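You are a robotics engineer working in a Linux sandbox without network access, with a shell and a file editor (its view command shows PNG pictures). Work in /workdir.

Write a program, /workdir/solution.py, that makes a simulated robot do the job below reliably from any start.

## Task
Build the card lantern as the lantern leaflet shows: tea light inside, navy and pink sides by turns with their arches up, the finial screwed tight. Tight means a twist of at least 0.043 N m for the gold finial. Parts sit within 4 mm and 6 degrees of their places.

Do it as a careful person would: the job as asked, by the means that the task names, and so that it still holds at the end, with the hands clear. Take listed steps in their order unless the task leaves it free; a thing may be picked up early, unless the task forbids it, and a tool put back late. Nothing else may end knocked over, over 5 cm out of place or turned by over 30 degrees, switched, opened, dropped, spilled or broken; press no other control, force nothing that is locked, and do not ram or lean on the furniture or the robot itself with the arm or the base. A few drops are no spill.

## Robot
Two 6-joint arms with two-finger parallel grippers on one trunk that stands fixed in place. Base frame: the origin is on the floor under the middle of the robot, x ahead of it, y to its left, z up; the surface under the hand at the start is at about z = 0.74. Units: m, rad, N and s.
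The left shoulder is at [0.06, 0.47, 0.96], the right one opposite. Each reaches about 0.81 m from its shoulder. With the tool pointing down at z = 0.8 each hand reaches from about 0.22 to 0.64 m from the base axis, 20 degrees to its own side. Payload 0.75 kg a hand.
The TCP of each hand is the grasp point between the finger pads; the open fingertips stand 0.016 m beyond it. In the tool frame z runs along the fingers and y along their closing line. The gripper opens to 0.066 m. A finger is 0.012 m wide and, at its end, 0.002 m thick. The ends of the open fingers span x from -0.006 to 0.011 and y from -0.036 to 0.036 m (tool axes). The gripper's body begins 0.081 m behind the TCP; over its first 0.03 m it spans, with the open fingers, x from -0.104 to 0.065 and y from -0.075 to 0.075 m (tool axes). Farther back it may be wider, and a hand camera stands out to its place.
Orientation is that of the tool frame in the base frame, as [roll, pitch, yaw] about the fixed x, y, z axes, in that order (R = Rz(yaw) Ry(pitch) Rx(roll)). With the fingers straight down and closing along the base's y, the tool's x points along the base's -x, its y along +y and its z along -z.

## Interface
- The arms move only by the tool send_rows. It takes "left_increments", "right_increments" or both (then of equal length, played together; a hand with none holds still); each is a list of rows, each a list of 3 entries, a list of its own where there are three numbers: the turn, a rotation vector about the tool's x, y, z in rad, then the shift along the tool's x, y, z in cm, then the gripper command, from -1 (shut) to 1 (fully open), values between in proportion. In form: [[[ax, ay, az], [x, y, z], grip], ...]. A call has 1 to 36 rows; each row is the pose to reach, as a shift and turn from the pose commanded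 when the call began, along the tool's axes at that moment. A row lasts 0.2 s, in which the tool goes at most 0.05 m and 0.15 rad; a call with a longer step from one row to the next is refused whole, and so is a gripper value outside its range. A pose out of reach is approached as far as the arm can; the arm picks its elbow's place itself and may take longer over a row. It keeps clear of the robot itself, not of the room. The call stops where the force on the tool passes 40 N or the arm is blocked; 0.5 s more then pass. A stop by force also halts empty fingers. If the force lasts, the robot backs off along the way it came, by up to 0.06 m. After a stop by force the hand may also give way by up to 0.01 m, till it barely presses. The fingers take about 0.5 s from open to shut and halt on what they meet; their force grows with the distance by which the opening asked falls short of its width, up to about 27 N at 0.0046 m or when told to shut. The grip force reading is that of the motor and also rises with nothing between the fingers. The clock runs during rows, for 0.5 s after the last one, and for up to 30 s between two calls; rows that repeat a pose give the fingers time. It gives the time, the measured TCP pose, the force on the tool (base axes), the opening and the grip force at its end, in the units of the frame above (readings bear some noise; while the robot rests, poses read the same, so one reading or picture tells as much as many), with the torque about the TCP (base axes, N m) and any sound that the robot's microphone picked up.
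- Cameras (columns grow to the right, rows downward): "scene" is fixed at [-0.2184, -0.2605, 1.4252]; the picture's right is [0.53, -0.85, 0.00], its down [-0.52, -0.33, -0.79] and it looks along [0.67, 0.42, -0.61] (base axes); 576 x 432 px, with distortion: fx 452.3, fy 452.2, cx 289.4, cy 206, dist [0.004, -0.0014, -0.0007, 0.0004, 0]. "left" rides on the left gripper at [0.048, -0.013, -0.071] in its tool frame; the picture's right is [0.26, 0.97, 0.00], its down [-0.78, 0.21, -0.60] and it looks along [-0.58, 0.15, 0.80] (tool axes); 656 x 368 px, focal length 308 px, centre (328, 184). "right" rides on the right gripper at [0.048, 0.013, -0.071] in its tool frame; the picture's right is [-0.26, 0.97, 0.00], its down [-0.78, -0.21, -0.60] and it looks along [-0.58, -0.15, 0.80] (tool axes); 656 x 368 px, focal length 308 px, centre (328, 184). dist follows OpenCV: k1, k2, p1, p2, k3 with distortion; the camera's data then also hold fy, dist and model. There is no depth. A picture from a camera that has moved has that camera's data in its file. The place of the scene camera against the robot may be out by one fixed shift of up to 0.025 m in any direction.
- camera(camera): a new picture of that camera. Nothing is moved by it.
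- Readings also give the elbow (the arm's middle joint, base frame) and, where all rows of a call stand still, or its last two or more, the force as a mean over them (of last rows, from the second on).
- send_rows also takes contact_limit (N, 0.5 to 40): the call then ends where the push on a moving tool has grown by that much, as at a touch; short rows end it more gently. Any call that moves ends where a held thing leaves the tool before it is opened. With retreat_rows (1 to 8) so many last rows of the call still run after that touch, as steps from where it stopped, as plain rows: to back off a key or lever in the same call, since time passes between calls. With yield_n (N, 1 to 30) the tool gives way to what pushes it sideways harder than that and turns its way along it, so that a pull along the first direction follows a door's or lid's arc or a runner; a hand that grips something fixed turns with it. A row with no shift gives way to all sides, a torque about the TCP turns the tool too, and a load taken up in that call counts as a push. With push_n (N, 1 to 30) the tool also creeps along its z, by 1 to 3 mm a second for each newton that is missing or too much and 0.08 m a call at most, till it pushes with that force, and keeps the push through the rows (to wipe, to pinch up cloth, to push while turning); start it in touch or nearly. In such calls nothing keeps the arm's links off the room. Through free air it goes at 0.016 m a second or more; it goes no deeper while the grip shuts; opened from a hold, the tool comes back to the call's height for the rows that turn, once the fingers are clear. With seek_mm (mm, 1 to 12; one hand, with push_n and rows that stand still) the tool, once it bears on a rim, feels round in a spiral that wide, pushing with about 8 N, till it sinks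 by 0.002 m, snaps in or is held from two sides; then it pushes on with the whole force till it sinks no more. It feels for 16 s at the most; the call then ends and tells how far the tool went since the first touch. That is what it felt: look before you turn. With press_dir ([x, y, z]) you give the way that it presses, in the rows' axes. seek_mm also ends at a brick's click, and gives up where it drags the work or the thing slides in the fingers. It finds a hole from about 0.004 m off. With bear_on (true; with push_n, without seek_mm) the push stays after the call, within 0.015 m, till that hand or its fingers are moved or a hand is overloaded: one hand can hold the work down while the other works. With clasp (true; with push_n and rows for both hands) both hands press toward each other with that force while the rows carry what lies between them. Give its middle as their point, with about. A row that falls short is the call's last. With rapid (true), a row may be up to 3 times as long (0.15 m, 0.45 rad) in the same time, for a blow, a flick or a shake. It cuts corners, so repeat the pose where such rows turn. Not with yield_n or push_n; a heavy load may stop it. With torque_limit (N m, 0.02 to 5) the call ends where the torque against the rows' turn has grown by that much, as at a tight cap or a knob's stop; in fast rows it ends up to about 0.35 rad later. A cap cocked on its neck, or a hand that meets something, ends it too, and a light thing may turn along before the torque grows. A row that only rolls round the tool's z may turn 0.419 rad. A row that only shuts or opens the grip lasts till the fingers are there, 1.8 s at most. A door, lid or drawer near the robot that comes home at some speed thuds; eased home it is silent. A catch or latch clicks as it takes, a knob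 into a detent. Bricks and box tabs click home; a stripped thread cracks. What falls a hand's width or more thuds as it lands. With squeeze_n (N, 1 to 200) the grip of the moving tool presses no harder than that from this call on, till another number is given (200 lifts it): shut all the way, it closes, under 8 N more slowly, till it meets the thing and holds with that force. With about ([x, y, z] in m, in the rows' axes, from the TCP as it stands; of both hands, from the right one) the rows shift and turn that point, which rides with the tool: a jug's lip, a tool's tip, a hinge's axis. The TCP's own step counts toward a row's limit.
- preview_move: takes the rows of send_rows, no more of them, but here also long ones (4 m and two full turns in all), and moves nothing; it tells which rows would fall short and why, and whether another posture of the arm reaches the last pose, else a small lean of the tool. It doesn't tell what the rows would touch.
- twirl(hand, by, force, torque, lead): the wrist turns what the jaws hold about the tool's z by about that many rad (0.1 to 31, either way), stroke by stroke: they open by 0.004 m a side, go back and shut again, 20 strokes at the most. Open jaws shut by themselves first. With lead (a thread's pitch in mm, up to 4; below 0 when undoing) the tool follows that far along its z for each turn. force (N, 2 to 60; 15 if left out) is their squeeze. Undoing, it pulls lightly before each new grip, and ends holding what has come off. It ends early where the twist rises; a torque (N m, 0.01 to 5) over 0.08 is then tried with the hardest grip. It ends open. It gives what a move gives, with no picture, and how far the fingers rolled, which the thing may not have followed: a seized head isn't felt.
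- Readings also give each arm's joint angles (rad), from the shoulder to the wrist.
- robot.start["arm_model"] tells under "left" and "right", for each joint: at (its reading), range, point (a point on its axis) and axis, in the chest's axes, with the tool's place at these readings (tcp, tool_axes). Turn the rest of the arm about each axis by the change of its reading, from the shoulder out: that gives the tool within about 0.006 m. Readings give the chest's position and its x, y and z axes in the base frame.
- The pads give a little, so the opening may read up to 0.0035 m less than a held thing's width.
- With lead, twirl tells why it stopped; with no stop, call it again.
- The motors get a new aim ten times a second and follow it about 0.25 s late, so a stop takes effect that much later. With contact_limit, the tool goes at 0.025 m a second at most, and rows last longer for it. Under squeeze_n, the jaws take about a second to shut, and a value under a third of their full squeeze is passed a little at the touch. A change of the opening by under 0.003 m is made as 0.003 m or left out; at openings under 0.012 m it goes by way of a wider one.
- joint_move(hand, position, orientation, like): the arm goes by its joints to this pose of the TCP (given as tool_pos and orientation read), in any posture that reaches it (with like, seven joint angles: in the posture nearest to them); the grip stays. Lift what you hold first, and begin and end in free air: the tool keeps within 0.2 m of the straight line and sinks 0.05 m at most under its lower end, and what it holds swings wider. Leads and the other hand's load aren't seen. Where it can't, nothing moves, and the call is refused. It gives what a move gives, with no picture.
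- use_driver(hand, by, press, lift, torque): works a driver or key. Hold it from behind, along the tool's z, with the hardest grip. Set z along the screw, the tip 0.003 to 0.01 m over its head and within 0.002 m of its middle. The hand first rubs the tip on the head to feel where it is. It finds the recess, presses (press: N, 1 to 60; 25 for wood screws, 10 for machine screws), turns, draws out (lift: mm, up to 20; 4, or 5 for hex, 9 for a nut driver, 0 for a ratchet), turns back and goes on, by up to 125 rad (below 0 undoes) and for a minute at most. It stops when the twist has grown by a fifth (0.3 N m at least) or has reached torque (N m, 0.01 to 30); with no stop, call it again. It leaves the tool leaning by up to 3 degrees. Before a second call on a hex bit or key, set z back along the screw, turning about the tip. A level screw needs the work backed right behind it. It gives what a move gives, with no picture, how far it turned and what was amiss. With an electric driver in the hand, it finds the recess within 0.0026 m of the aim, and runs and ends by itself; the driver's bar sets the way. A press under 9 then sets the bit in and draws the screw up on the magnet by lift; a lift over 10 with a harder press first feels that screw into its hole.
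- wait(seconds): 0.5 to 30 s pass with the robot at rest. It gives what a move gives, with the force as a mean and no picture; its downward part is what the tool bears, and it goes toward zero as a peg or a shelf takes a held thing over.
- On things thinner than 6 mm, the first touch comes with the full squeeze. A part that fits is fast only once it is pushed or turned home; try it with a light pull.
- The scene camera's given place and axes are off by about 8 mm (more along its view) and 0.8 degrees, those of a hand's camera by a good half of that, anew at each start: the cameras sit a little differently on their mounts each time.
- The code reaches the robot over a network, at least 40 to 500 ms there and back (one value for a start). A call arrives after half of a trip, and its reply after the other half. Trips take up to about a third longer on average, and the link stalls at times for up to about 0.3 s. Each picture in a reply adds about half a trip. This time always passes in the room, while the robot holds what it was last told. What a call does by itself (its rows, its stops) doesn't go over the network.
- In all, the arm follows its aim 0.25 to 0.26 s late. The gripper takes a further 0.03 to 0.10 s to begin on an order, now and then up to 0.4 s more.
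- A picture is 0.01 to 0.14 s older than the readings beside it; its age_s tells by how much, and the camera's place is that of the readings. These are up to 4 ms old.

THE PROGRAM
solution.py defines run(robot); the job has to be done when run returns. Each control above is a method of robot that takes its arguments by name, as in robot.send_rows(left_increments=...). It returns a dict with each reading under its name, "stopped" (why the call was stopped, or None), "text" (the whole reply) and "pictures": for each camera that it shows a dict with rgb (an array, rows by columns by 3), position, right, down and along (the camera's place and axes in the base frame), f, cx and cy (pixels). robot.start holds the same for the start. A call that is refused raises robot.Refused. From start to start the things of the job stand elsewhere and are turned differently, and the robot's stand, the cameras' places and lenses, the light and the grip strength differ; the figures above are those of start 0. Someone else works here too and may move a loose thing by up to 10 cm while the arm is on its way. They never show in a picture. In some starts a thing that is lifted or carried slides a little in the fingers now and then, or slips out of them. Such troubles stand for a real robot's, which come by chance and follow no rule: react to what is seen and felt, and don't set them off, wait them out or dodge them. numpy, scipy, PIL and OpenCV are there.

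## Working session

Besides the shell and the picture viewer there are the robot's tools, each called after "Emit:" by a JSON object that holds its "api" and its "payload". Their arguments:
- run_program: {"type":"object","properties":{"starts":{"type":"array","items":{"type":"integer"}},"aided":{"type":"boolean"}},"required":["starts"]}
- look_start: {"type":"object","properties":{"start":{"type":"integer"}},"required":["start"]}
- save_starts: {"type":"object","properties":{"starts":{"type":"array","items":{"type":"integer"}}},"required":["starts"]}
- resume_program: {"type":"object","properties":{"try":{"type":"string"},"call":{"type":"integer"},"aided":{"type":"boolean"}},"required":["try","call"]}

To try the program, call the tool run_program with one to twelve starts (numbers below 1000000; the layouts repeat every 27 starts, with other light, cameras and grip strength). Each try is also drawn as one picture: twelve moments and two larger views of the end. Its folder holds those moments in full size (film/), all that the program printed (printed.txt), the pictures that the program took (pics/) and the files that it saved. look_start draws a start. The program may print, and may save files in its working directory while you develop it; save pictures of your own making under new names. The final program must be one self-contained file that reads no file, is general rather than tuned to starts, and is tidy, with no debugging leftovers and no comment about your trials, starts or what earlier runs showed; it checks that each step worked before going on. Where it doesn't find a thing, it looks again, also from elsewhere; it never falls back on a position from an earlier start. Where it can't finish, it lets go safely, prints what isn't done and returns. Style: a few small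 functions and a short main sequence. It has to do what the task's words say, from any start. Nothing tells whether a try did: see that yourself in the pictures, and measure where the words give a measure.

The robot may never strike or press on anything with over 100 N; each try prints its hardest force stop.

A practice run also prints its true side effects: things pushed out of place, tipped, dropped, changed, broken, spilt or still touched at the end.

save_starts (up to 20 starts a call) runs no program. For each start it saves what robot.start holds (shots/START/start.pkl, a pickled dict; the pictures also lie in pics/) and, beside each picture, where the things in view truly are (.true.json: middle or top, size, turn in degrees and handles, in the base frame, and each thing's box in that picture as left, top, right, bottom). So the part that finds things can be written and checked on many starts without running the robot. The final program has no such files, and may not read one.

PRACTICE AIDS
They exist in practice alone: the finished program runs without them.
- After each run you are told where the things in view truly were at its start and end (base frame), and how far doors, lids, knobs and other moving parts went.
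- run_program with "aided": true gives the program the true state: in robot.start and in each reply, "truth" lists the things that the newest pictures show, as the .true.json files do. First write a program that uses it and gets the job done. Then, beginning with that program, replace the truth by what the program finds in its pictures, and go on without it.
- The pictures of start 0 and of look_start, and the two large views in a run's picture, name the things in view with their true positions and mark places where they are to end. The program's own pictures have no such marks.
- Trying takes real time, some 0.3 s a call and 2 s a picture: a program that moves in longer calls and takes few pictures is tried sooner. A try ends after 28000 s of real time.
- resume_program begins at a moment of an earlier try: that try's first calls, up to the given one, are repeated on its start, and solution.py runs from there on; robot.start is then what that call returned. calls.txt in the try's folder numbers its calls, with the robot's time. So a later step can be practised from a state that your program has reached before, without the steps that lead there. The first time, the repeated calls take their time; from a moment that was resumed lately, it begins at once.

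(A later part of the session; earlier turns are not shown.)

```bash
cd /workdir && wc -l src/*.py dev/*.py && cat mk.py
```

```text
   178 src/1_geometry.py
   131 src/2_parts.py
   251 src/3_vision.py
   150 src/4_arm.py
   144 src/5_plan.py
   163 src/6_hands.py
    80 src/7_steps.py
    10 dev/a1.py
    16 dev/a10.py
    17 dev/a11.py
     9 dev/a12.py
    18 dev/a2.py
    18 dev/a3.py
    34 dev/a4.py
    11 dev/a5.py
    32 dev/a6.py
    14 dev/a7.py
    18 dev/a8.py
    16 dev/a9.py
  1099 dev/core.py
    10 dev/crop.py
    28 dev/e0.py
    67 dev/e1.py
    36 dev/e2.py
    14 dev/e3.py
    25 dev/e4.py
    59 dev/e5.py
    81 dev/e6.py
    70 dev/geo.py
    59 dev/geo2.py
    32 dev/geo3.py
    75 dev/harness.py
    10 dev/jp.py
    10 dev/ld.py
    64 dev/lib0.py
    12 dev/mont.py
    23 dev/plt.py
     9 dev/sheet.py
    13 dev/show.py
    11 dev/syn.py
    31 dev/t1.py
     8 dev/t2.py
    16 dev/t3.py
    24 dev/t4.py
    16 dev/t5.py
    11 dev/t6.py
    17 dev/t7.py
     5 dev/t8.py
    11 dev/t9.py
    16 dev/tr.py
    83 dev/v0.py
    18 dev/zoom.py
  3373 total
import sys,glob
src=''.join(open(f).read() for f in sorted(glob.glob('/workdir/src/[0-9]*.py')))
open('/workdir/dev/core.py','w').write(src+'\ndef trace(*a): pass\n')
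if len(sys.argv)>1:
    if sys.argv[1]=='final':
        import re
        open('/workdir/solution.py','w').write(re.sub(r'(?m)^ *trace\(.*\n','',src).rstrip()+'\n')
    else:
        open('/workdir/solution.py','w').write(src+'\n'+''.join(open(f).read() for f in ['/workdir/dev/harness.py']+sys.argv[1:]))
```

```bash
cd /workdir && cat src/1_geometry.py src/2_parts.py
```

```text
"""Builds the card lantern with two arms.

Both hand cameras match edge models of the parts, and one Kalman filter keeps
the poses of all things together with the errors of the arms and cameras.
Lengths are in mm, poses are 4 x 4 matrices.
"""
from itertools import product

import cv2
import numpy as np
from scipy.ndimage import gaussian_filter1d
from scipy.spatial.transform import Rotation

EYE = np.eye(4)
DEG = np.pi / 180
RNG = np.random.default_rng(0)


class Trouble(Exception):
    """A step did not work."""


# ---------------------------------------------------------------- geometry

def shift(x=0., y=0., z=0.):
    return np.array([[1, 0, 0, x], [0, 1, 0, y], [0, 0, 1, z], [0, 0, 0, 1.]])


def rx(a):
    c, s = np.cos(a), np.sin(a)
    return np.array([[1, 0, 0, 0], [0, c, -s, 0], [0, s, c, 0], [0, 0, 0, 1]])


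def ry(a):
    c, s = np.cos(a), np.sin(a)
    return np.array([[c, 0, s, 0], [0, 1, 0, 0], [-s, 0, c, 0], [0, 0, 0, 1]])


def rz(a):
    c, s = np.cos(a), np.sin(a)
    return np.array([[c, -s, 0, 0], [s, c, 0, 0], [0, 0, 1, 0], [0, 0, 0, 1]])


def frame(axes, origin):
    u, _, v = np.linalg.svd(axes)
    T = shift(*origin)
    T[:3, :3] = u @ v
    return T


def inv(T):
    out = shift(*(-T[:3, 3] @ T[:3, :3]))
    out[:3, :3] = T[:3, :3].T
    return out


def apply(T, points):
    return np.asarray(points) @ T[:3, :3].T + T[:3, 3]


def twist(v):
    """The pose for a shift v[:3] and a rotation vector v[3:]."""
    T = shift(*v[:3])
    T[:3, :3] = cv2.Rodrigues(np.array(v[3:], float))[0]
    return T


def untwist(T):
    return np.concatenate([T[:3, 3], Rotation.from_matrix(T[:3, :3]).as_rotvec()])


def norm(v):
    return np.linalg.norm(v, axis=-1)


def unit(v):
    return v / (norm(v)[..., None] + 1e-12)


def lever(points):
    """How points move with a small twist: an array of 3 x 6 matrices."""
    axes = np.broadcast_to(np.eye(3), (len(points), 3, 3))
    return np.concatenate([axes, np.cross(axes, points[:, None]).swapaxes(1, 2)], 2)


def ngon(radius, n, phase=0.):
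    a = phase * DEG + 2 * np.pi * np.arange(n) / n
    return radius * np.c_[np.cos(a), np.sin(a)]


def hexagon(radius):
    return ngon(radius, 6, 30)


def rect(x0, x1, y0, y1):
    return np.array([[x0, y0], [x1, y0], [x1, y1], [x0, y1]], float)


def trigon(face, corner):
    """A triangle with cut corners, by the distances of its faces and corner flats."""
    half = (corner - face / 2) / np.sin(60 * DEG)
    return np.vstack([[[face, -half], [face, half]] @ rz(120 * DEG * k)[:2, :2].T for k in range(3)])


class Shape:
    """Edges to find in pictures, and convex solids that hide things or are in the way.

    An edge holds its two ends, the normals of its two faces, whether it shows
    only as an outline, and its slack: how far the real edge may lie off it.
    """

    def __init__(self):
        self.edges, self.solids, self.points = np.zeros((0, 14)), [], np.zeros((0, 3))

    def add(self, a, b, n1, n2, smooth, slack):
        one = np.ones((len(a), 1))
        self.edges = np.r_[self.edges, np.c_[a, b, n1 * one, n2 * one, smooth * one[:, 0], slack * one]]

    def lines(self, corners, T, slack, closed=True):
        """Lines on the face that lies in the x-y plane of T."""
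        a = apply(T, np.c_[corners, np.zeros(len(corners))])
        ends = (a, np.roll(a, -1, 0)) if closed else (a[::2], a[1::2])
        self.add(*ends, T[:3, 2], T[:3, 2], False, slack)
        return self

    def loft(self, sections, T=EYE, slack=None, skip=(), solid=True):
        """A body through sections (outline, height); without slack it has no edges to find."""
        rings = [apply(T, np.c_[p, np.full(len(p), z)]) for p, z in sections]
        ends = [np.roll(r, -1, 0) for r in rings]
        sides = [unit(np.cross(ends[k] - rings[k] + ends[k + 1] - rings[k + 1], rings[k + 1] - rings[k]))
                 for k in range(len(rings) - 1)]
        up = np.tile(T[:3, 2], (len(rings[0]), 1))
        faces = [-up, *sides, up]
        around = [(rings[k], ends[k], faces[k], faces[k + 1]) for k in range(len(rings))]
        along = [(rings[k], rings[k + 1], np.roll(n, 1, 0), n) for k, n in enumerate(sides)]
        for k, (a, b, n1, n2) in enumerate(around + along):
            if slack is not None and k not in skip:
                self.add(a, b, n1, n2, (n1 * n2).sum(1) > 0.9, slack)
            if solid and (k < len(rings) or len(a) < 12):
                steps = np.linspace(0, 1, int(norm(b - a).max() / 6) + 2)[:-1, None, None]
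                self.points = np.r_[self.points, (a + steps * (b - a)).reshape(-1, 3)]
        if solid:
            n, p = np.vstack([*sides, -up[0], up[0]]), np.vstack([*rings[:-1], rings[0][0], rings[-1][0]])
            self.solids.append(np.c_[n, -(n * p).sum(1)])
        return self

    def prism(self, outline, z0, z1, T=EYE, slack=None, **kw):
        return self.loft([(outline, z0), (outline, z1)], T, slack, **kw)


class Bulk:
    """The solids of several shapes at their poses."""

    def __init__(self, placed):
        solids = [s @ back for shape, T in placed for back in [inv(T)] for s in shape.solids]
        self.planes = np.vstack(solids).astype('f')
        self.starts = np.cumsum([0] + [len(s) for s in solids[:-1]])
        self.points = np.vstack([apply(T, shape.points) for shape, T in placed])

    def heights(self, points):
        return self.planes[:, :3] @ points.T.astype('f') + self.planes[:, 3:]

    def distance(self, points):
        return np.maximum.reduceat(self.heights(points), self.starts).min(0)

    def gap(self, other):
        def near(a, b):
            close = ((a.points > b.points.min(0) - 40) & (a.points < b.points.max(0) + 40)).all(1)
            return b.distance(a.points[close]).min(initial=40)
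        return min(near(self, other), near(other, self))

    def hides(self, points, eye):
        a, b = self.heights(eye[None]) + 0.3, self.heights(points) + 0.3
        t = a / (a - b + np.float32(1e-9))
        enter = np.maximum.reduceat(np.where(a > 0, np.where(b > 0, 2, t), 0), self.starts)
        leave = np.minimum.reduceat(np.where((a <= 0) & (b > 0), t, 1), self.starts)
        return (enter < leave).any(0)


# ------------------------------------------------- the kit and the robot's body

PLINTH_TOP, POST_LENGTH, CARD_HEIGHT = 18., 121., 100.
SOCKETS = [rz((30 + 60 * k) * DEG) @ shift(52) for k in range(6)]
SIDES = [rz(60 * k * DEG) @ shift(45.03, 0, PLINTH_TOP) for k in range(6)]
STAND = [shift(x, y) @ rz(np.pi) for x in (17, 75) for y in (160, 212, 264)]
RACK = [shift(x, y) for x in (13, 79) for y in (-130, -206, -282)]
RING_REST = shift(-117, 205, 9)
MAT = rect(-215, 125, -317, 317)


def plinth_shape():
    s = Shape().prism(hexagon(70), 0, PLINTH_TOP, slack=0.05, skip=[0])
    for T in SOCKETS:
        s.lines(trigon(5.8, 8.8), T @ shift(z=PLINTH_TOP), 0.05)
    return s.lines(ngon(19.6, 32), shift(z=PLINTH_TOP), 0.1)


def board_shape():
    """The board with all that is fixed on it; its origin is under the plinth's middle."""
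    s = Shape().prism(rect(-1, 93.2, 142, 282), 0, 18, slack=0.2, skip=[0])
    for T in RACK:
        s.prism(rect(-8.5, 8.5, -19, 19), 0, 16, T)
    for y in (-330, 317):
        s.prism(rect(-215, 125, y, y + 13), 0, 14)
    return s.lines([[125, -300], [125, 300], [-215, -300], [-215, 300]], EYE, 1., closed=False)


def post_shape():
    s = Shape().prism(trigon(5.5, 8.5), 0, POST_LENGTH, slack=0.05)
    for k in range(3):
        s.lines([[z, y] for y in (-1.2, 1.2) for z in (0, -POST_LENGTH)],
                rz(120 * DEG * k) @ shift(5.5) @ ry(90 * DEG), 0.1, closed=False)
    return s


def card_shape():
    s = Shape().prism(rect(-1, 1, -23, 23), 0, CARD_HEIGHT, slack=0.05)
    s.edges[:, 12] = True
    window = np.r_[[[-15, 11], [15, 11]], ngon(15, 16)[:9] + [0, 72]]
    for face in (90, 270):
        s.lines(window, rz(face * DEG) @ rx(90 * DEG) @ shift(z=0.8), 0.15)
    return s


def ring_shape():
    s = Shape().prism(hexagon(68), 0, 7, slack=0.05, solid=False).lines(hexagon(34), shift(z=7), 0.05)
    for k, T in enumerate(SOCKETS):
        s.lines(trigon(6.07, 9.07), T @ shift(z=7), 0.05)
        s.prism(np.array([[29.4, -17], [58.9, -34], [58.9, 34], [29.4, 17]]), 0, 7, rz(60 * DEG * k))
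    return s


def roof_shape():
    s = Shape().loft([(hexagon(71), 8.5), (hexagon(14.9), 38.7)], slack=0.3, skip=[1, 2])
    s.prism(hexagon(14.9), 38.7, 52.5, slack=0.1).prism(ngon(2.75, 16), 52.5, 60, slack=0.1)
    return s.prism(hexagon(33), 0, 8.5)


def tea_light_shape():
    return Shape().prism(ngon(18.5, 32), 0, 17.5, slack=0.2).prism(ngon(4, 6), 17.5, 36)


def finial_shape():
    return Shape().loft([(ngon(r, 20), z) for r, z in ((8, 0), (11, 5), (11, 15), (9, 20), (1, 22))], slack=0.5)


BOARD, PLINTH, POST, CARD, RING = board_shape(), plinth_shape(), post_shape(), card_shape(), ring_shape()
ROOF, TEA_LIGHT, FINIAL = roof_shape(), tea_light_shape(), finial_shape()
ROOM = Shape().prism(rect(-260, 400, -600, 700), -60, 0).loft(
    [(rect(185, 400, -500, 600), 0), (rect(260, 400, -500, 600), 350)])
ROOM.points = ROOM.points[:1]

FINGER = Shape().loft([(rect(-27, 27, 0, 28), -80), (rect(-19, 19, 0, 23), -40)]).loft(
    [(rect(-19, 19, 0, 23), -40), (rect(-5.5, 5.5, 0, 2), 16)])
PALM = Shape().prism(rect(-22, 22, -75, 75), -108, -75).prism(rect(-30, 24, -28, 28), -225, -80)
PALM.prism(rect(-104, -25, -32, 32), -137, -92).prism(rect(20, 65, -25, 25), -97, -74)
LINK = Shape().prism(rect(-30, 30, -35, 35), -20, 300)
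HAND_CAMERA = {side: frame([[.25573 * s, -.77551, -.57722], [.96675, .20508 * s, .15277 * s], [0, -.59709, .80217]],
                           [48.12, -12.72 * s, -70.74]) for side, s in (('left', 1), ('right', -1))}


def hand_parts(tool, opening):
    return [(PALM, tool), (FINGER, tool @ shift(y=opening / 2)), (FINGER, tool @ rz(np.pi) @ shift(y=opening / 2))]


class Chain:
    """The kinematics of one arm."""

    LOW = np.array([-3., -1.8, 0.35, -3., -1.8, -3.])
    HIGH = np.array([3., 1.21, 3., 3., 2.15, 3.])
    SOFTNESS = np.array([7, 7, 4, 30, 9, 50])
    ELBOW, FOREARM, HAND = np.array([59.55, 0, 300]), 300., 199.7

    def __init__(self, shoulder):
        self.shoulder = shoulder

    def links(self, q):
        upper = shift(*self.shoulder) @ rz(q[0]) @ ry(q[1])
        fore = upper @ shift(*self.ELBOW) @ ry(q[2])
        return upper, fore, fore @ shift(z=self.FOREARM) @ rz(q[3]) @ ry(q[4]) @ rz(q[5]) @ shift(z=self.HAND)

    def tool(self, q):
        return self.links(q)[2]

    def solve(self, T, near):
        """The joint angles for a tool pose that are nearest to `near`, or None."""
        w = T[:3, 3] - self.HAND * T[:3, 2] - self.shoulder
        a, b, lean = norm(self.ELBOW), self.FOREARM, np.arctan2(self.ELBOW[0], self.ELBOW[2])
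        cos = (w @ w - a * a - b * b) / (2 * a * b)
        if cos > 1:
            return None
        bend, pan = np.arccos(max(cos, -1)), np.arctan2(w[1], w[0])
        rise = np.arctan2(np.hypot(w[0], w[1]), w[2]) - np.arctan2(b * np.sin(bend), a + b * np.cos(bend))
        M = (rz(pan) @ ry(rise + bend)).T @ T
        q = np.array([pan, rise - lean, bend + lean, np.arctan2(M[1, 2], M[0, 2]),
                      np.arccos(np.clip(M[2, 2], -1, 1)), np.arctan2(M[2, 1], -M[2, 0])])
        both = (np.array([q, q * [1, 1, 1, 1, -1, 1] + [0, 0, 0, np.pi, 0, np.pi]]) + np.pi) % (2 * np.pi) - np.pi
        return both[np.abs(both - near).sum(1).argmin()]

    def sag(self, q):
        """How far gravity pulls each joint off its command."""
        elbow = (self.ELBOW[0] * np.cos(q[1]) + self.ELBOW[2] * np.sin(q[1])) / 1000
        s, c = np.sin(q[1] + q[2]), np.cos(q[1] + q[2])
        hand = s * np.cos(q[4]) + c * np.cos(q[3]) * np.sin(q[4])
        fore = 3.31 * s + 0.74 * hand
        roll = -0.74 * s * np.sin(q[3]) * np.sin(q[4])
        pitch = 0.74 * (c * np.sin(q[4]) + s * np.cos(q[3]) * np.cos(q[4]))
        return np.array([0, 3.05 * (fore + 19.1 * elbow), 1.75 * fore, 20 * roll, 2 + 4 * pitch, 0]) / 1000
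```

```bash
cd /workdir && cat src/3_vision.py
```

```text
# ------------------------------------------------------------------ estimation

class World:
    """A Kalman filter over the poses of the things and the errors of the arms and cameras."""

    def __init__(self):
        self.x, self.P = np.zeros(0), np.zeros((0, 0))
        self.things, self.arms, self.board, self.plinth = [], [], None, None

    def states(self, sigmas):
        index = len(self.x) + np.arange(len(sigmas))
        self.x, self.P = np.pad(self.x, (0, len(index))), np.pad(self.P, (0, len(index)))
        self.loosen(index, sigmas)
        return index

    def loosen(self, index, sigmas, keep=0.):
        """Forgets all but the share `keep` of these states and adds the doubt `sigmas`."""
        self.x[index] *= keep
        self.P[index] *= keep
        self.P[:, index] *= keep
        self.P[index, index] += np.square(sigmas)

    def relative(self, a, b):
        """The pose of b in a, and how it changes with the states."""
        A, B = a.pose(self.x), b.pose(self.x)
        T, J = inv(A) @ B, np.zeros((6, len(self.x)))
        in_a, in_b = set(a.depends()), set(b.depends())
        for i in in_a | in_b:
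            x = self.x.copy()
            x[i] += 1e-5
            D = inv(T) @ inv(a.pose(x) if i in in_a else A) @ (b.pose(x) if i in in_b else B) / 1e-5
            J[:, i] = *D[:3, 3], D[2, 1], D[0, 2], D[1, 0]
        return T, J

    def covariance(self, a, b):
        J = self.relative(a, b)[1]
        return J @ self.P @ J.T

    def gain(self, J, H, P):
        return P @ J.T @ np.linalg.inv(np.eye(6) + H @ J @ P @ J.T)

    def fuse(self, a, b, seen, H, pull):
        """Takes in a pose of b in a, with the curvature H and the slope `pull` of its likelihood."""
        prior = self.x
        for _ in range(3):
            T, J = self.relative(a, b)
            K = self.gain(J, H, self.P)
            self.x = prior + K @ (pull + H @ (untwist(inv(T) @ seen) + J @ (self.x - prior)))
        self.P = self.P - K @ H @ J @ self.P
        self.P = (self.P + self.P.T) / 2

    def placed(self, without=()):
        return [(t.shape, t.pose()) for t in self.things if t not in without]


def doubt(mm, degrees):
    return np.r_[np.broadcast_to(mm, 3), np.broadcast_to(degrees, 3) * DEG]


class Node:
    """A frame with an uncertain pose in its parent's frame."""

    def __init__(self, world, parent, rest, sigmas):
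        self.world, self.parent, self.rest, self.index = world, parent, rest, world.states(sigmas)

    def depends(self):
        return [*self.index, *(self.parent.depends() if self.parent else [])]

    def local(self, x=None):
        return self.rest @ twist((self.world.x if x is None else x)[self.index])

    def pose(self, x=None):
        return (self.parent.pose(x) if self.parent else EYE) @ self.local(x)

    def attach(self, parent, rest, sigmas):
        self.parent, self.rest = parent, rest
        self.world.loosen(self.index, sigmas)


class Thing(Node):
    def __init__(self, world, name, shape, parent, rest, sigmas):
        super().__init__(world, parent, rest, sigmas)
        self.name, self.shape = name, shape
        world.things.append(self)

    def turn(self, R):
        """Turns the thing's frame by one of its symmetries."""
        world, A = self.world, np.kron(np.eye(2), R[:3, :3].T)
        self.rest, world.x[self.index] = self.rest @ R, A @ world.x[self.index]
        world.P[self.index] = A @ world.P[self.index]
        world.P[:, self.index] = world.P[:, self.index] @ A.T


class Lens:
    """Projects the edges of shapes into a camera's picture."""

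    def __init__(self, focal, centre, size):
        self.focal, self.centre, self.size = focal, np.array(centre) - 0.5, np.array(size)

    def project(self, points):
        return self.focal * points[..., :2] / np.maximum(points[..., 2:], 1) + self.centre

    def samples(self, shape, T, step=3.):
        """Points on the edges that face the camera: (edge, point, pixel, normal in the picture)."""
        a, b, n1, n2 = np.split(shape.edges[:, :12], 4, 1)
        view = inv(T)[:3, 3] - (a + b) / 2
        front1, front2 = (view * n1).sum(1) > 0, (view * n2).sum(1) > 0
        A, B = apply(T, a), apply(T, b)
        length = np.clip(norm(self.project(A) - self.project(B)), 1e-3, 600)
        shown = np.where(shape.edges[:, 12] > 0, front1 != front2, front1 | front2) & (length > 1.5)
        count = shown * np.clip((length - 3) // step, 1, 120 // step).astype(int)
        edge = np.repeat(np.arange(len(a)), count)
        rank = np.arange(len(edge)) - np.repeat(np.cumsum(count) - count, count)
        t = 0.5 + ((rank + 0.5) / count[edge] - 0.5) * np.maximum(1 - 3 / length[edge], 0)
        points = a[edge] + (b - a)[edge] * t[:, None]
        seen = apply(T, points)
        pixels = self.project(seen)
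        along = unit(self.project(seen + 1e-3 * (B - A)[edge]) - pixels)
        keep = (seen[:, 2] > 20) & (pixels > 4).all(1) & (pixels < self.size - 5).all(1)
        return edge[keep], points[keep], pixels[keep], along[keep, ::-1] * [-1, 1]

    def flow(self, T, points):
        """How the pixels of points move with a small twist of their thing."""
        p = apply(T, points)
        slope = np.concatenate([np.broadcast_to(np.eye(2), (len(p), 2, 2)), -p[:, :2, None] / p[:, 2:, None]], 2)
        return self.focal / p[:, 2:, None] * slope @ T[:3, :3] @ lever(points)

    def visible(self, shape, T, others, step=3.):
        """The samples that neither the shape itself nor `others` (in the camera's frame) hide."""
        found = self.samples(shape, T, step)
        points, eye = apply(T, found[1]), np.zeros(3)
        keep = ~Bulk([(shape, T)]).hides(points, eye)
        keep[keep] = ~others.hides(points[keep], eye)
        return [v[keep] for v in found]

    def weights(self, shape, T, edge, points, pixels, normals):
        """The weight of each sample: none where edges crowd, and little for each of many on one edge."""
        apart = pixels[:, None] - pixels
        across, along = (apart * normals[:, None]).sum(2), (apart * normals[:, None, ::-1] * [1, -1]).sum(2)
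        crowded = ((np.abs(across) < 2.2) & (np.abs(along) < 2) & (np.abs(normals @ normals.T) > 0.98)
                   & (edge[:, None] != edge)).any(1)
        bias = 0.1 ** 2 + (shape.edges[edge, 13] * self.focal / apply(T, points)[:, 2]) ** 2
        return np.where(crowded, 0.03, 1) / (0.2 ** 2 + bias * np.bincount(edge)[edge])


class Picture:
    """One picture, in which the things' edges are found and their poses measured."""

    def __init__(self, camera, data):
        rgb, focal, centre = np.ascontiguousarray(data['rgb']), data['f'], (data['cx'], data['cy'])
        if 'dist' in data:
            given = np.array([[focal, 0, centre[0]], [0, data['fy'], centre[1]], [0, 0, 1]])
            wanted = np.array([[focal, 0, centre[0]], [0, focal, centre[1]], [0, 0, 1]])
            rgb = cv2.undistort(rgb, given, np.array(data['dist']), None, wanted)
        self.camera, self.world, self.rgb = camera, camera.world, rgb.astype('f')
        self.lens = Lens(focal, centre, rgb.shape[1::-1])
        self.linear = 200 * (self.rgb / 200) ** 2.2
        soft = cv2.GaussianBlur(self.rgb, (0, 0), 0.8)
        gx, gy = cv2.Sobel(soft, -1, 1, 0) / 8, cv2.Sobel(soft, -1, 0, 1) / 8
        xx, xy, yy = (gx * gx).sum(2), (gx * gy).sum(2), (gy * gy).sum(2)
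        strength, angle = np.sqrt(xx + yy), np.arctan2(2 * xy, xx - yy)
        strength = strength ** 2 / (strength ** 2 + 7 ** 2)
        self.oriented = np.dstack([strength * np.exp(4 * np.cos(angle - k * np.pi / 4) - 4) for k in range(8)]).astype('f')
        self.blurred = {}

    def evidence(self, pixels, normals, blur):
        """How much of an edge of the right direction lies near these pixels."""
        if blur not in self.blurred:
            near = cv2.GaussianBlur(self.oriented, (0, 0), blur)
            self.blurred[blur] = np.pad(np.sqrt(near * (0.6 + blur) / 1.6), ((1, 1), (1, 1), (0, 0)))
        way = np.round(np.arctan2(normals[:, 1], normals[:, 0]) * 8 / np.pi).astype(int) % 8
        u = np.clip(pixels + 1.5, 0, self.lens.size + 1).astype(int)
        return self.blurred[blur][u[..., 1], u[..., 0], way]

    def offsets(self, pixels, normals, reach):
        """How far along each normal the nearest clear edge lies; nan where there is none."""
        s = np.arange(-reach - 2, reach + 2.1, 0.5)
        line = pixels[:, None] + normals[:, None] * s[:, None]
        side = normals[:, None, ::-1] * [1, -1]
        profile = sum(cv2.remap(self.linear, (line + k * side).astype('f'), None, cv2.INTER_CUBIC) for k in (-1, 0, 1)) / 3
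        g = 2 * norm(gaussian_filter1d(profile, 1.2, axis=1, order=1))
        contrast = (g / np.sqrt(np.maximum(norm(profile), 4)))[:, 1:-1]
        a, b, c = g[:, :-2], g[:, 1:-1], g[:, 2:]
        at = s[1:-1] + 0.25 * np.clip((a - c) / np.minimum(a - 2 * b + c, -1e-6), -2, 2)
        score = ((b > a) & (b >= c) & (contrast > 0.3) & (np.abs(at) <= reach)) \
            * np.sqrt(np.minimum(contrast, 2)) * np.exp(-(at / reach) ** 2)
        best = score.argmax(1)[:, None]
        return np.where(score.max(1) > 0, np.take_along_axis(at, best, 1)[:, 0], np.nan)

    def search(self, shape, T, S, others):
        """Likely poses within the doubt S round T, by annealing a swarm on the edge evidence."""
        _, points, pixels, normals = self.lens.visible(shape, T, others)
        if len(points) < 12:
            return []
        some = RNG.permutation(len(points))[:250]
        points, normals, root = points[some], normals[some], np.linalg.cholesky(S + 1e-12 * np.eye(6))
        _, spread, axes = np.linalg.svd((normals[:, None] @ self.lens.flow(T, points))[:, 0] @ root, full_matrices=False)
        spread, root = spread / np.sqrt(len(points)), root @ axes.T
        if norm(spread) < 0.7:
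            return [T]
        swarm = RNG.normal(size=(1500, 6)) * 1.3
        for blur in [b for b in (8, 8, 4, 4, 2, 2) if b < 0.6 * norm(spread)] + [1, 1, 0.5]:
            moves = swarm @ root.T
            turned = points.astype('f') @ (T[:3, :3] @ Rotation.from_rotvec(moves[:, 3:]).as_matrix()).swapaxes(1, 2).astype('f')
            pixels = self.lens.project(turned + apply(T, moves[:, :3])[:, None].astype('f'))
            score = self.evidence(pixels, normals, blur).mean(1) - 0.003 * (swarm ** 2).sum(1)
            best = swarm[np.argsort(-score)[:50]]
            jitter = RNG.normal(size=(1000, 6)) * np.minimum(0.6 * blur / (spread + 1e-9), 0.5)
            swarm = np.r_[best, np.tile(best, (20, 1)) + jitter]
        picks = [best[0]]
        for pick in best:
            if len(picks) < 3 and min(norm((pick - p) * spread) for p in picks) > 1.5:
                picks.append(pick)
        return [T @ twist(root @ p) for p in picks]

    def refine(self, shape, T, expected, S, others):
        """Fits the edges closely: (share of them found, pose, curvature and slope of the likelihood)."""
        stiff = np.linalg.inv(S + 1e-12 * np.eye(6))
        for reach in (3.5, 2.5, 2):
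            edge, points, pixels, normals = self.lens.visible(shape, T, others)
            if len(points) < 12:
                return 0, T, None, None
            found = self.offsets(pixels, normals, reach)
            weight = self.lens.weights(shape, T, edge, points, pixels, normals) * np.isfinite(found)
            aims = pixels + np.nan_to_num(found)[:, None] * normals
            for _ in range(3):
                miss = ((aims - self.lens.project(apply(T, points))) * normals).sum(1)
                J = (normals[:, None] @ self.lens.flow(T, points))[:, 0]
                WJ = J.T * weight / (1 + (miss / (0.3 * reach - 0.25)) ** 2)
                step = np.linalg.solve(WJ @ J + stiff, WJ @ miss + stiff @ untwist(inv(T) @ expected))
                T = T @ twist(step)
        good = np.isfinite(found) * np.exp(-(miss / 0.8) ** 2)
        return good.mean(), T, WJ @ J, WJ @ (miss - J @ step)

    def others(self, thing):
        placed = self.world.placed([thing]) + [part for arm in self.world.arms for part in arm.parts()]
        back = inv(self.camera.pose())
        return Bulk([(shape, back @ T) for shape, T in placed])

    def measure(self, thing, least=0.5):
        """Measures the thing's pose; tells whether it was seen."""
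        T, J = self.world.relative(self.camera, thing)
        S, others = J @ self.world.P @ J.T, self.others(thing)
        fits = [self.refine(thing.shape, start, T, S, others) for start in self.search(thing.shape, T, S, others)]
        share, *fit = max(fits, key=lambda f: f[0], default=[0])
        trace('fit', self, thing, share, T, S, fit)
        if share >= least:
            self.world.fuse(self.camera, thing, *fit)
        return share >= least
```

```bash
cd /workdir && cat src/4_arm.py src/5_plan.py
```

```text
# ------------------------------------------------------------------------ arms

class Arm(Node):
    """One arm. As a node it is the true tool frame, which lies off the readings."""

    def __init__(self, world, robot, side):
        super().__init__(world, None, EYE, doubt(0.5, 0.12))
        self.robot, self.side, self.sign = robot, side, 1 if side == 'left' else -1
        self.chain = Chain(1000 * np.array(robot.start['chest position']) + [60, 470 * self.sign, 0])
        self.offset, self.flex = world.states([2 * DEG] * 6), world.states([1.] * 4)
        self.camera = Node(world, self, HAND_CAMERA[side], doubt(4, 0.5))
        self.pads = Node(world, self, EYE, doubt(0, 0))
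        self.q, self.held, self.exact = None, None, False
        self.way, self.trim = np.ones(6), np.zeros((2, 6))
        self.read(robot.start)
        self.command, self.grip = self.chain.tool(self.q - self.chain.sag(self.q)), self.opening / 33 - 1
        world.arms.append(self)

    def read(self, reply):
        turn = Rotation.from_euler('xyz', reply[self.side + '_orientation']).as_matrix()
        rough = np.array(reply[self.side + '_joint angles'])[[0, 1, 3, 4, 5, 6]] * self.mirror()
        q = self.chain.solve(frame(turn, 1000 * np.array(reply[self.side + '_tool_pos'])), rough)
        q = rough if q is None or np.abs(q - rough).max() > 0.03 else q
        if self.q is not None:
            keep = np.exp(-0.005 - norm(q - self.q))
            self.world.loosen(self.index, doubt(0.5, 0.12) * np.sqrt(1 - keep ** 2), keep)
        self.q, self.opening = q, 1000 * reply[self.side + '_opening']

    def mirror(self):
        return np.array([-self.sign, 1, 1, -self.sign, 1, -self.sign])

    def depends(self):
        return [*self.index, *self.offset, *self.flex]

    def error(self, q, x):
        return x[self.offset] + self.chain.sag(q) * [0, *x[self.flex], 0]

    def pose(self, x=None, q=None):
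        x, q = self.world.x if x is None else x, self.q if q is None else q
        return self.chain.tool(q + self.error(q, x)) @ self.local(x)

    def parts(self, q=None, opening=None):
        q = self.q if q is None else q
        upper, fore, tool = self.chain.links(q + self.error(q, self.world.x))
        return hand_parts(tool @ self.local(), self.opening if opening is None else opening) + [(LINK, upper), (LINK, fore)]

    def reach(self, T, near=None):
        """The readings at which the tool truly is at T, or None."""
        q = self.chain.solve(T @ inv(self.local()), np.array([0, 0, 0, 0, 1, 0]) if near is None else near)
        if q is None:
            return None
        q = q - self.error(q, self.world.x)
        return q if (q > Chain.LOW).all() and (q < Chain.HIGH).all() else None

    def line(self, start, end, near, step=8.):
        """Joint angles along the straight way between two tool poses, or None."""
        move, path = untwist(inv(start) @ end), [near]
        count = int(max(norm(move[:3]) / step, norm(move[3:]) / 0.06)) + 1
        for k in range(1, count + 1):
            q = self.reach(start @ twist(move * k / count), path[-1])
            if q is None or np.abs(q - path[-1]).max() > 0.45:
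                return None
            path.append(q)
        return path[1:]

    def take(self, reply):
        for arm in self.world.arms:
            arm.read(reply)
        trace('reply', self, reply)
        return reply

    def send(self, commands, **options):
        """Plays commanded tool poses as rows."""
        poses = [self.command]
        for T in commands:
            start, move = poses[-1], untwist(inv(poses[-1]) @ T)
            count = int(max(norm(move[:3]) / 48, norm(move[3:]) / 0.14)) + 1
            poses += [start @ twist(move * (k + 1) / count) for k in range(count)]
        for k in range(1, len(poses), 36):
            moves = [untwist(inv(self.command) @ T).round(7) for T in poses[k:k + 36]]
            rows = [[m[3:].tolist(), (m[:3] / 10).tolist(), float(self.grip)] for m in moves]
            reply = self.take(self.robot.send_rows(**{self.side + '_increments': rows}, **options))
            self.command = poses[k:k + 36][-1]
            if reply['stopped'] or 'push_n' in options or any('out of reach' in key for key in reply):
                self.command, self.exact = self.chain.tool(self.q - self.chain.sag(self.q)), False
                break
        return reply

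    def aim(self, q):
        """The command that takes the arm to q against gravity and friction."""
        sag = self.chain.sag(q)
        friction = np.array([2.5, 8 + 340 * abs(sag[1]), 6, 3, 2.5, 3]) / 1000
        return self.chain.tool(q - sag + self.trim[0] + (friction + self.trim[1]) * self.way)

    def drive(self, path, free=True, **options):
        """Follows joint angles, a row each. In free air, what it misses by trims the next moves."""
        rows, furthest = [], self.q
        for q, ahead in zip(path, [*path[2:], path[-1], path[-1]]):
            back = (furthest - ahead) * self.way > 0.002
            self.way = np.where(back, -self.way, self.way)
            furthest = np.where((ahead - furthest) * self.way > 0, ahead, furthest)
            rows.append(self.aim(q))
        reply = self.send(rows, **options)
        if free and not reply['stopped']:
            error = np.clip(path[-1] - self.q, -0.02, 0.02)
            self.trim = np.clip(self.trim + [0.35 * error, 0.3 * error * self.way], -0.02, 0.02)
        return reply

    def go(self, T, step=8., **options):
        """Moves the tool straight to T."""
        path = self.line(self.pose(), T, self.q, step)
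        if path is None:
            raise Trouble(f'the {self.side} arm cannot reach its aim')
        return self.drive(path, **options)

    def exert(self, q, point, force):
        """How far to command the joints beyond q for a force (N) at a point of the tool frame."""
        J = np.array([apply(self.chain.tool(q + d), point) - apply(self.chain.tool(q), point) for d in 1e-5 * np.eye(6)])
        return Chain.SOFTNESS * (J @ force) / 10

    def hold(self):
        """The pose of the held thing in the tool frame."""
        return self.pads.local() @ self.held.local()

    def miss(self, T, points):
        return norm(apply(self.pose(), points) - apply(T, points)).max()

    def settle(self, T, within=1.2, points=((0, 0, 0),), tries=4):
        """Moves to T and corrects until the points (tool frame) are that near their places."""
        for _ in range(tries):
            if self.miss(T, points) < within:
                break
            self.go(T)

    def jump(self, q):
        """Goes by the joints, which also makes the commanded pose known again."""
        self.command, self.exact, self.trim = self.chain.tool(q - self.chain.sag(q)), True, 0 * self.trim
        self.take(self.robot.joint_move(
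            hand=self.side, position=(self.command[:3, 3] / 1000).tolist(),
            orientation=Rotation.from_matrix(self.command[:3, :3]).as_euler('xyz').tolist(),
            like=np.insert(q * self.mirror(), 2, 0).tolist()))

    def fingers(self, opening, **options):
        self.grip = float(np.clip(opening / 33 - 1, -1, 1))
        return self.send([self.command] * 2, **options)

    def picture(self):
        return Picture(self.camera, self.robot.camera(camera=self.side)['pictures'][self.side])


# -------------------------------------------------------------------- planning

def pointing(azimuth, tilt):
    """A tool with a level closing line, leaning from straight down toward an azimuth (degrees)."""
    return rz(azimuth * DEG) @ ry((180 - tilt) * DEG)


def partner(arm):
    return next(a for a in arm.world.arms if a is not arm)


def load(arm, tool):
    return [(arm.held.shape, tool @ arm.hold())] if arm.held else []


def body(arm, q, opening=None):
    return Bulk(arm.parts(q, opening) + load(arm, arm.pose(q=q)))


def surroundings(arm, without=(), other=True):
    """All that the arm must keep clear of."""
    world, mate = arm.world, partner(arm)
    placed = world.placed([arm.held, *without] + ([] if other else [mate.held]))
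    return Bulk(placed + [(ROOM, world.board.pose())] + (mate.parts() if other else []))


def strain(q):
    """How awkward a posture is: a stretched elbow, a straight wrist, joints near their ends."""
    if q is None:
        return np.inf
    over = [q[1] - 1.05, 0.9 - q[2], 0.5 - abs(q[4]), q[4] - 1.85, abs(q[3]) - 2, abs(q[5]) - 2]
    return np.maximum(over, 0) ** 2 @ [300, 12, 16, 60, 3, 3]


def between(arm, a, b, step):
    count = int(np.abs(b - a) @ [550, 550, 450, 200, 250, 100] / step / 1.5) + 1
    return [a + (b - a) * k / count for k in range(1, count + 1)]


def route(arm, goal, margin=25.):
    """Joint angles to pass on a free way to the goal, or None."""
    room = surroundings(arm)
    ends = [(arm.pose(q=q)[:3, 3], room.gap(body(arm, q))) for q in (arm.q, goal)]

    def free(a, b):
        for q in sorted(between(arm, a, b, 14), key=lambda _: RNG.random()):
            at = arm.pose(q=q)[:3, 3]
            if room.gap(body(arm, q)) < min(margin, *(0.7 * gap - 1 + 0.1 * norm(at - p) for p, gap in ends)):
                return False
        return True

    def exits(q):
        T, found = arm.pose(q=q), [q]
        back = unit((arm.chain.shoulder - T[:3, 3]) * [1, 1, 0])
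        for up, far in ((60, 0), (50, 50), (130, 0), (130, 60), (20, 120), (130, 130), (220, 130)):
            via = arm.reach(shift(*(far * back + [0, 0, up])) @ T, q)
            if via is not None and np.abs(via - q).max() < 1.5 and free(q, via):
                found.append(via)
        return found

    def length(way):
        return np.abs(np.diff(way, axis=0) * [3, 3, 2, 1, 1, 0.5]).max(1).sum()

    if free(arm.q, goal):
        return [goal]
    pairs = sorted(product(exits(arm.q), exits(goal)), key=lambda p: length([arm.q, *p, goal]))
    for middle in ([], [home(arm)]):
        for a, b in pairs:
            way = [a, *middle, b]
            if all(free(p, q) for p, q in zip(way, way[1:])):
                return [q for p, q in zip([arm.q, *way], [*way, goal]) if q is not p]
    return None


def home(arm):
    return arm.reach(shift(330, 330 * arm.sign, 1050) @ pointing(-25 * arm.sign, 15))


def travel(arm, goal, make_room=True):
    """Takes the arm through free air to these joint angles; the other one gives way if it has to."""
    if goal is None:
        raise Trouble(f'the {arm.side} arm cannot reach its aim')
    if not arm.exact:
        arm.jump(arm.q)
    crowded = Bulk(partner(arm).parts()).gap(body(arm, goal)) < 30
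    way = None if crowded and make_room else route(arm, goal)
    if way is None and make_room:
        travel(partner(arm), home(partner(arm)), False)
        way = route(arm, goal)
    if way is None:
        raise Trouble(f'no free way for the {arm.side} arm')
    trace('route', arm, way)
    arm.trim *= 0.3
    path = [q for a, b in zip([arm.q, *way], way) for q in [*between(arm, a, b, 36), b]]
    if arm.drive(path[:-1])['stopped']:
        raise Trouble(f'the {arm.side} arm was stopped on its way')
    if np.abs(arm.q - goal).max() > 0.3:
        arm.jump(goal)


def information(lens, T, shape, others):
    """What a picture would tell about the pose of a shape at T."""
    found = lens.visible(shape, T, others, 6.)
    if len(found[0]) < 10:
        return np.zeros((6, 6))
    J = (found[3][:, None] @ lens.flow(T, found[1]))[:, 0]
    return J.T * lens.weights(shape, T, *found) @ J


def views(arm, focus, clear):
    """Free postures from which the arm's camera looks at a point."""
    room, camera = surroundings(arm), HAND_CAMERA[arm.side]
    for azimuth, tilt, distance, low in product(range(-100, 101, 20), (-10, 5, 20, 35, 50), (170, 230, 310), (0, 0.35)):
        ray = distance * unit(np.array([0, -low, 1]))
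        T = shift(*focus) @ pointing(azimuth - 30 * arm.sign, tilt) @ shift(*-apply(camera, ray))
        q = arm.reach(T)
        if q is not None and strain(q) < 1.5:
            hand = body(arm, q, 66)
            if room.gap(hand) > 20 and (clear is None or clear.gap(hand) > 20):
                yield q


def station(arm, things, clear=None, elsewhere=False):
    """Takes the open hand to where its camera tells most about these things against the plinth."""
    world, lens = arm.world, Lens(308, (328, 184), (656, 368))
    focus = np.mean([apply(t.pose(), t.shape.points).mean(0) for t in things], 0)
    targets = [(t, lever(t.shape.points[::5]), world.covariance(world.plinth, t)) for t in things]
    targets.append((world.plinth, lever(apply(inv(world.plinth.pose()), [focus])), np.diag(doubt(1, 0.3) ** 2)))
    rest = {t: world.placed([t]) + partner(arm).parts() for t, _, _ in targets}

    def outlook(q):
        back, own, spread = inv(arm.pose(q=q) @ arm.camera.local()), arm.parts(q, 66), 0
        for t, L, S in targets:
            H = information(lens, back @ t.pose(), t.shape, Bulk([(s, back @ T) for s, T in rest[t] + own]))
            spread += np.sqrt(np.einsum('nij,jk,nik->', L, np.linalg.solve(np.eye(6) + S @ H, S), L) / len(L))
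        return spread * (1 + 0.1 * norm(q - arm.q) + 0.1 * strain(q))

    if arm.grip < 1:
        arm.fingers(66)
    for q in sorted((q for q in views(arm, focus, clear) if not elsewhere or norm(q - arm.q) > 0.5), key=outlook):
        if route(arm, q):
            trace('station', arm.side, q, outlook(q))
            return travel(arm, q, False)
```

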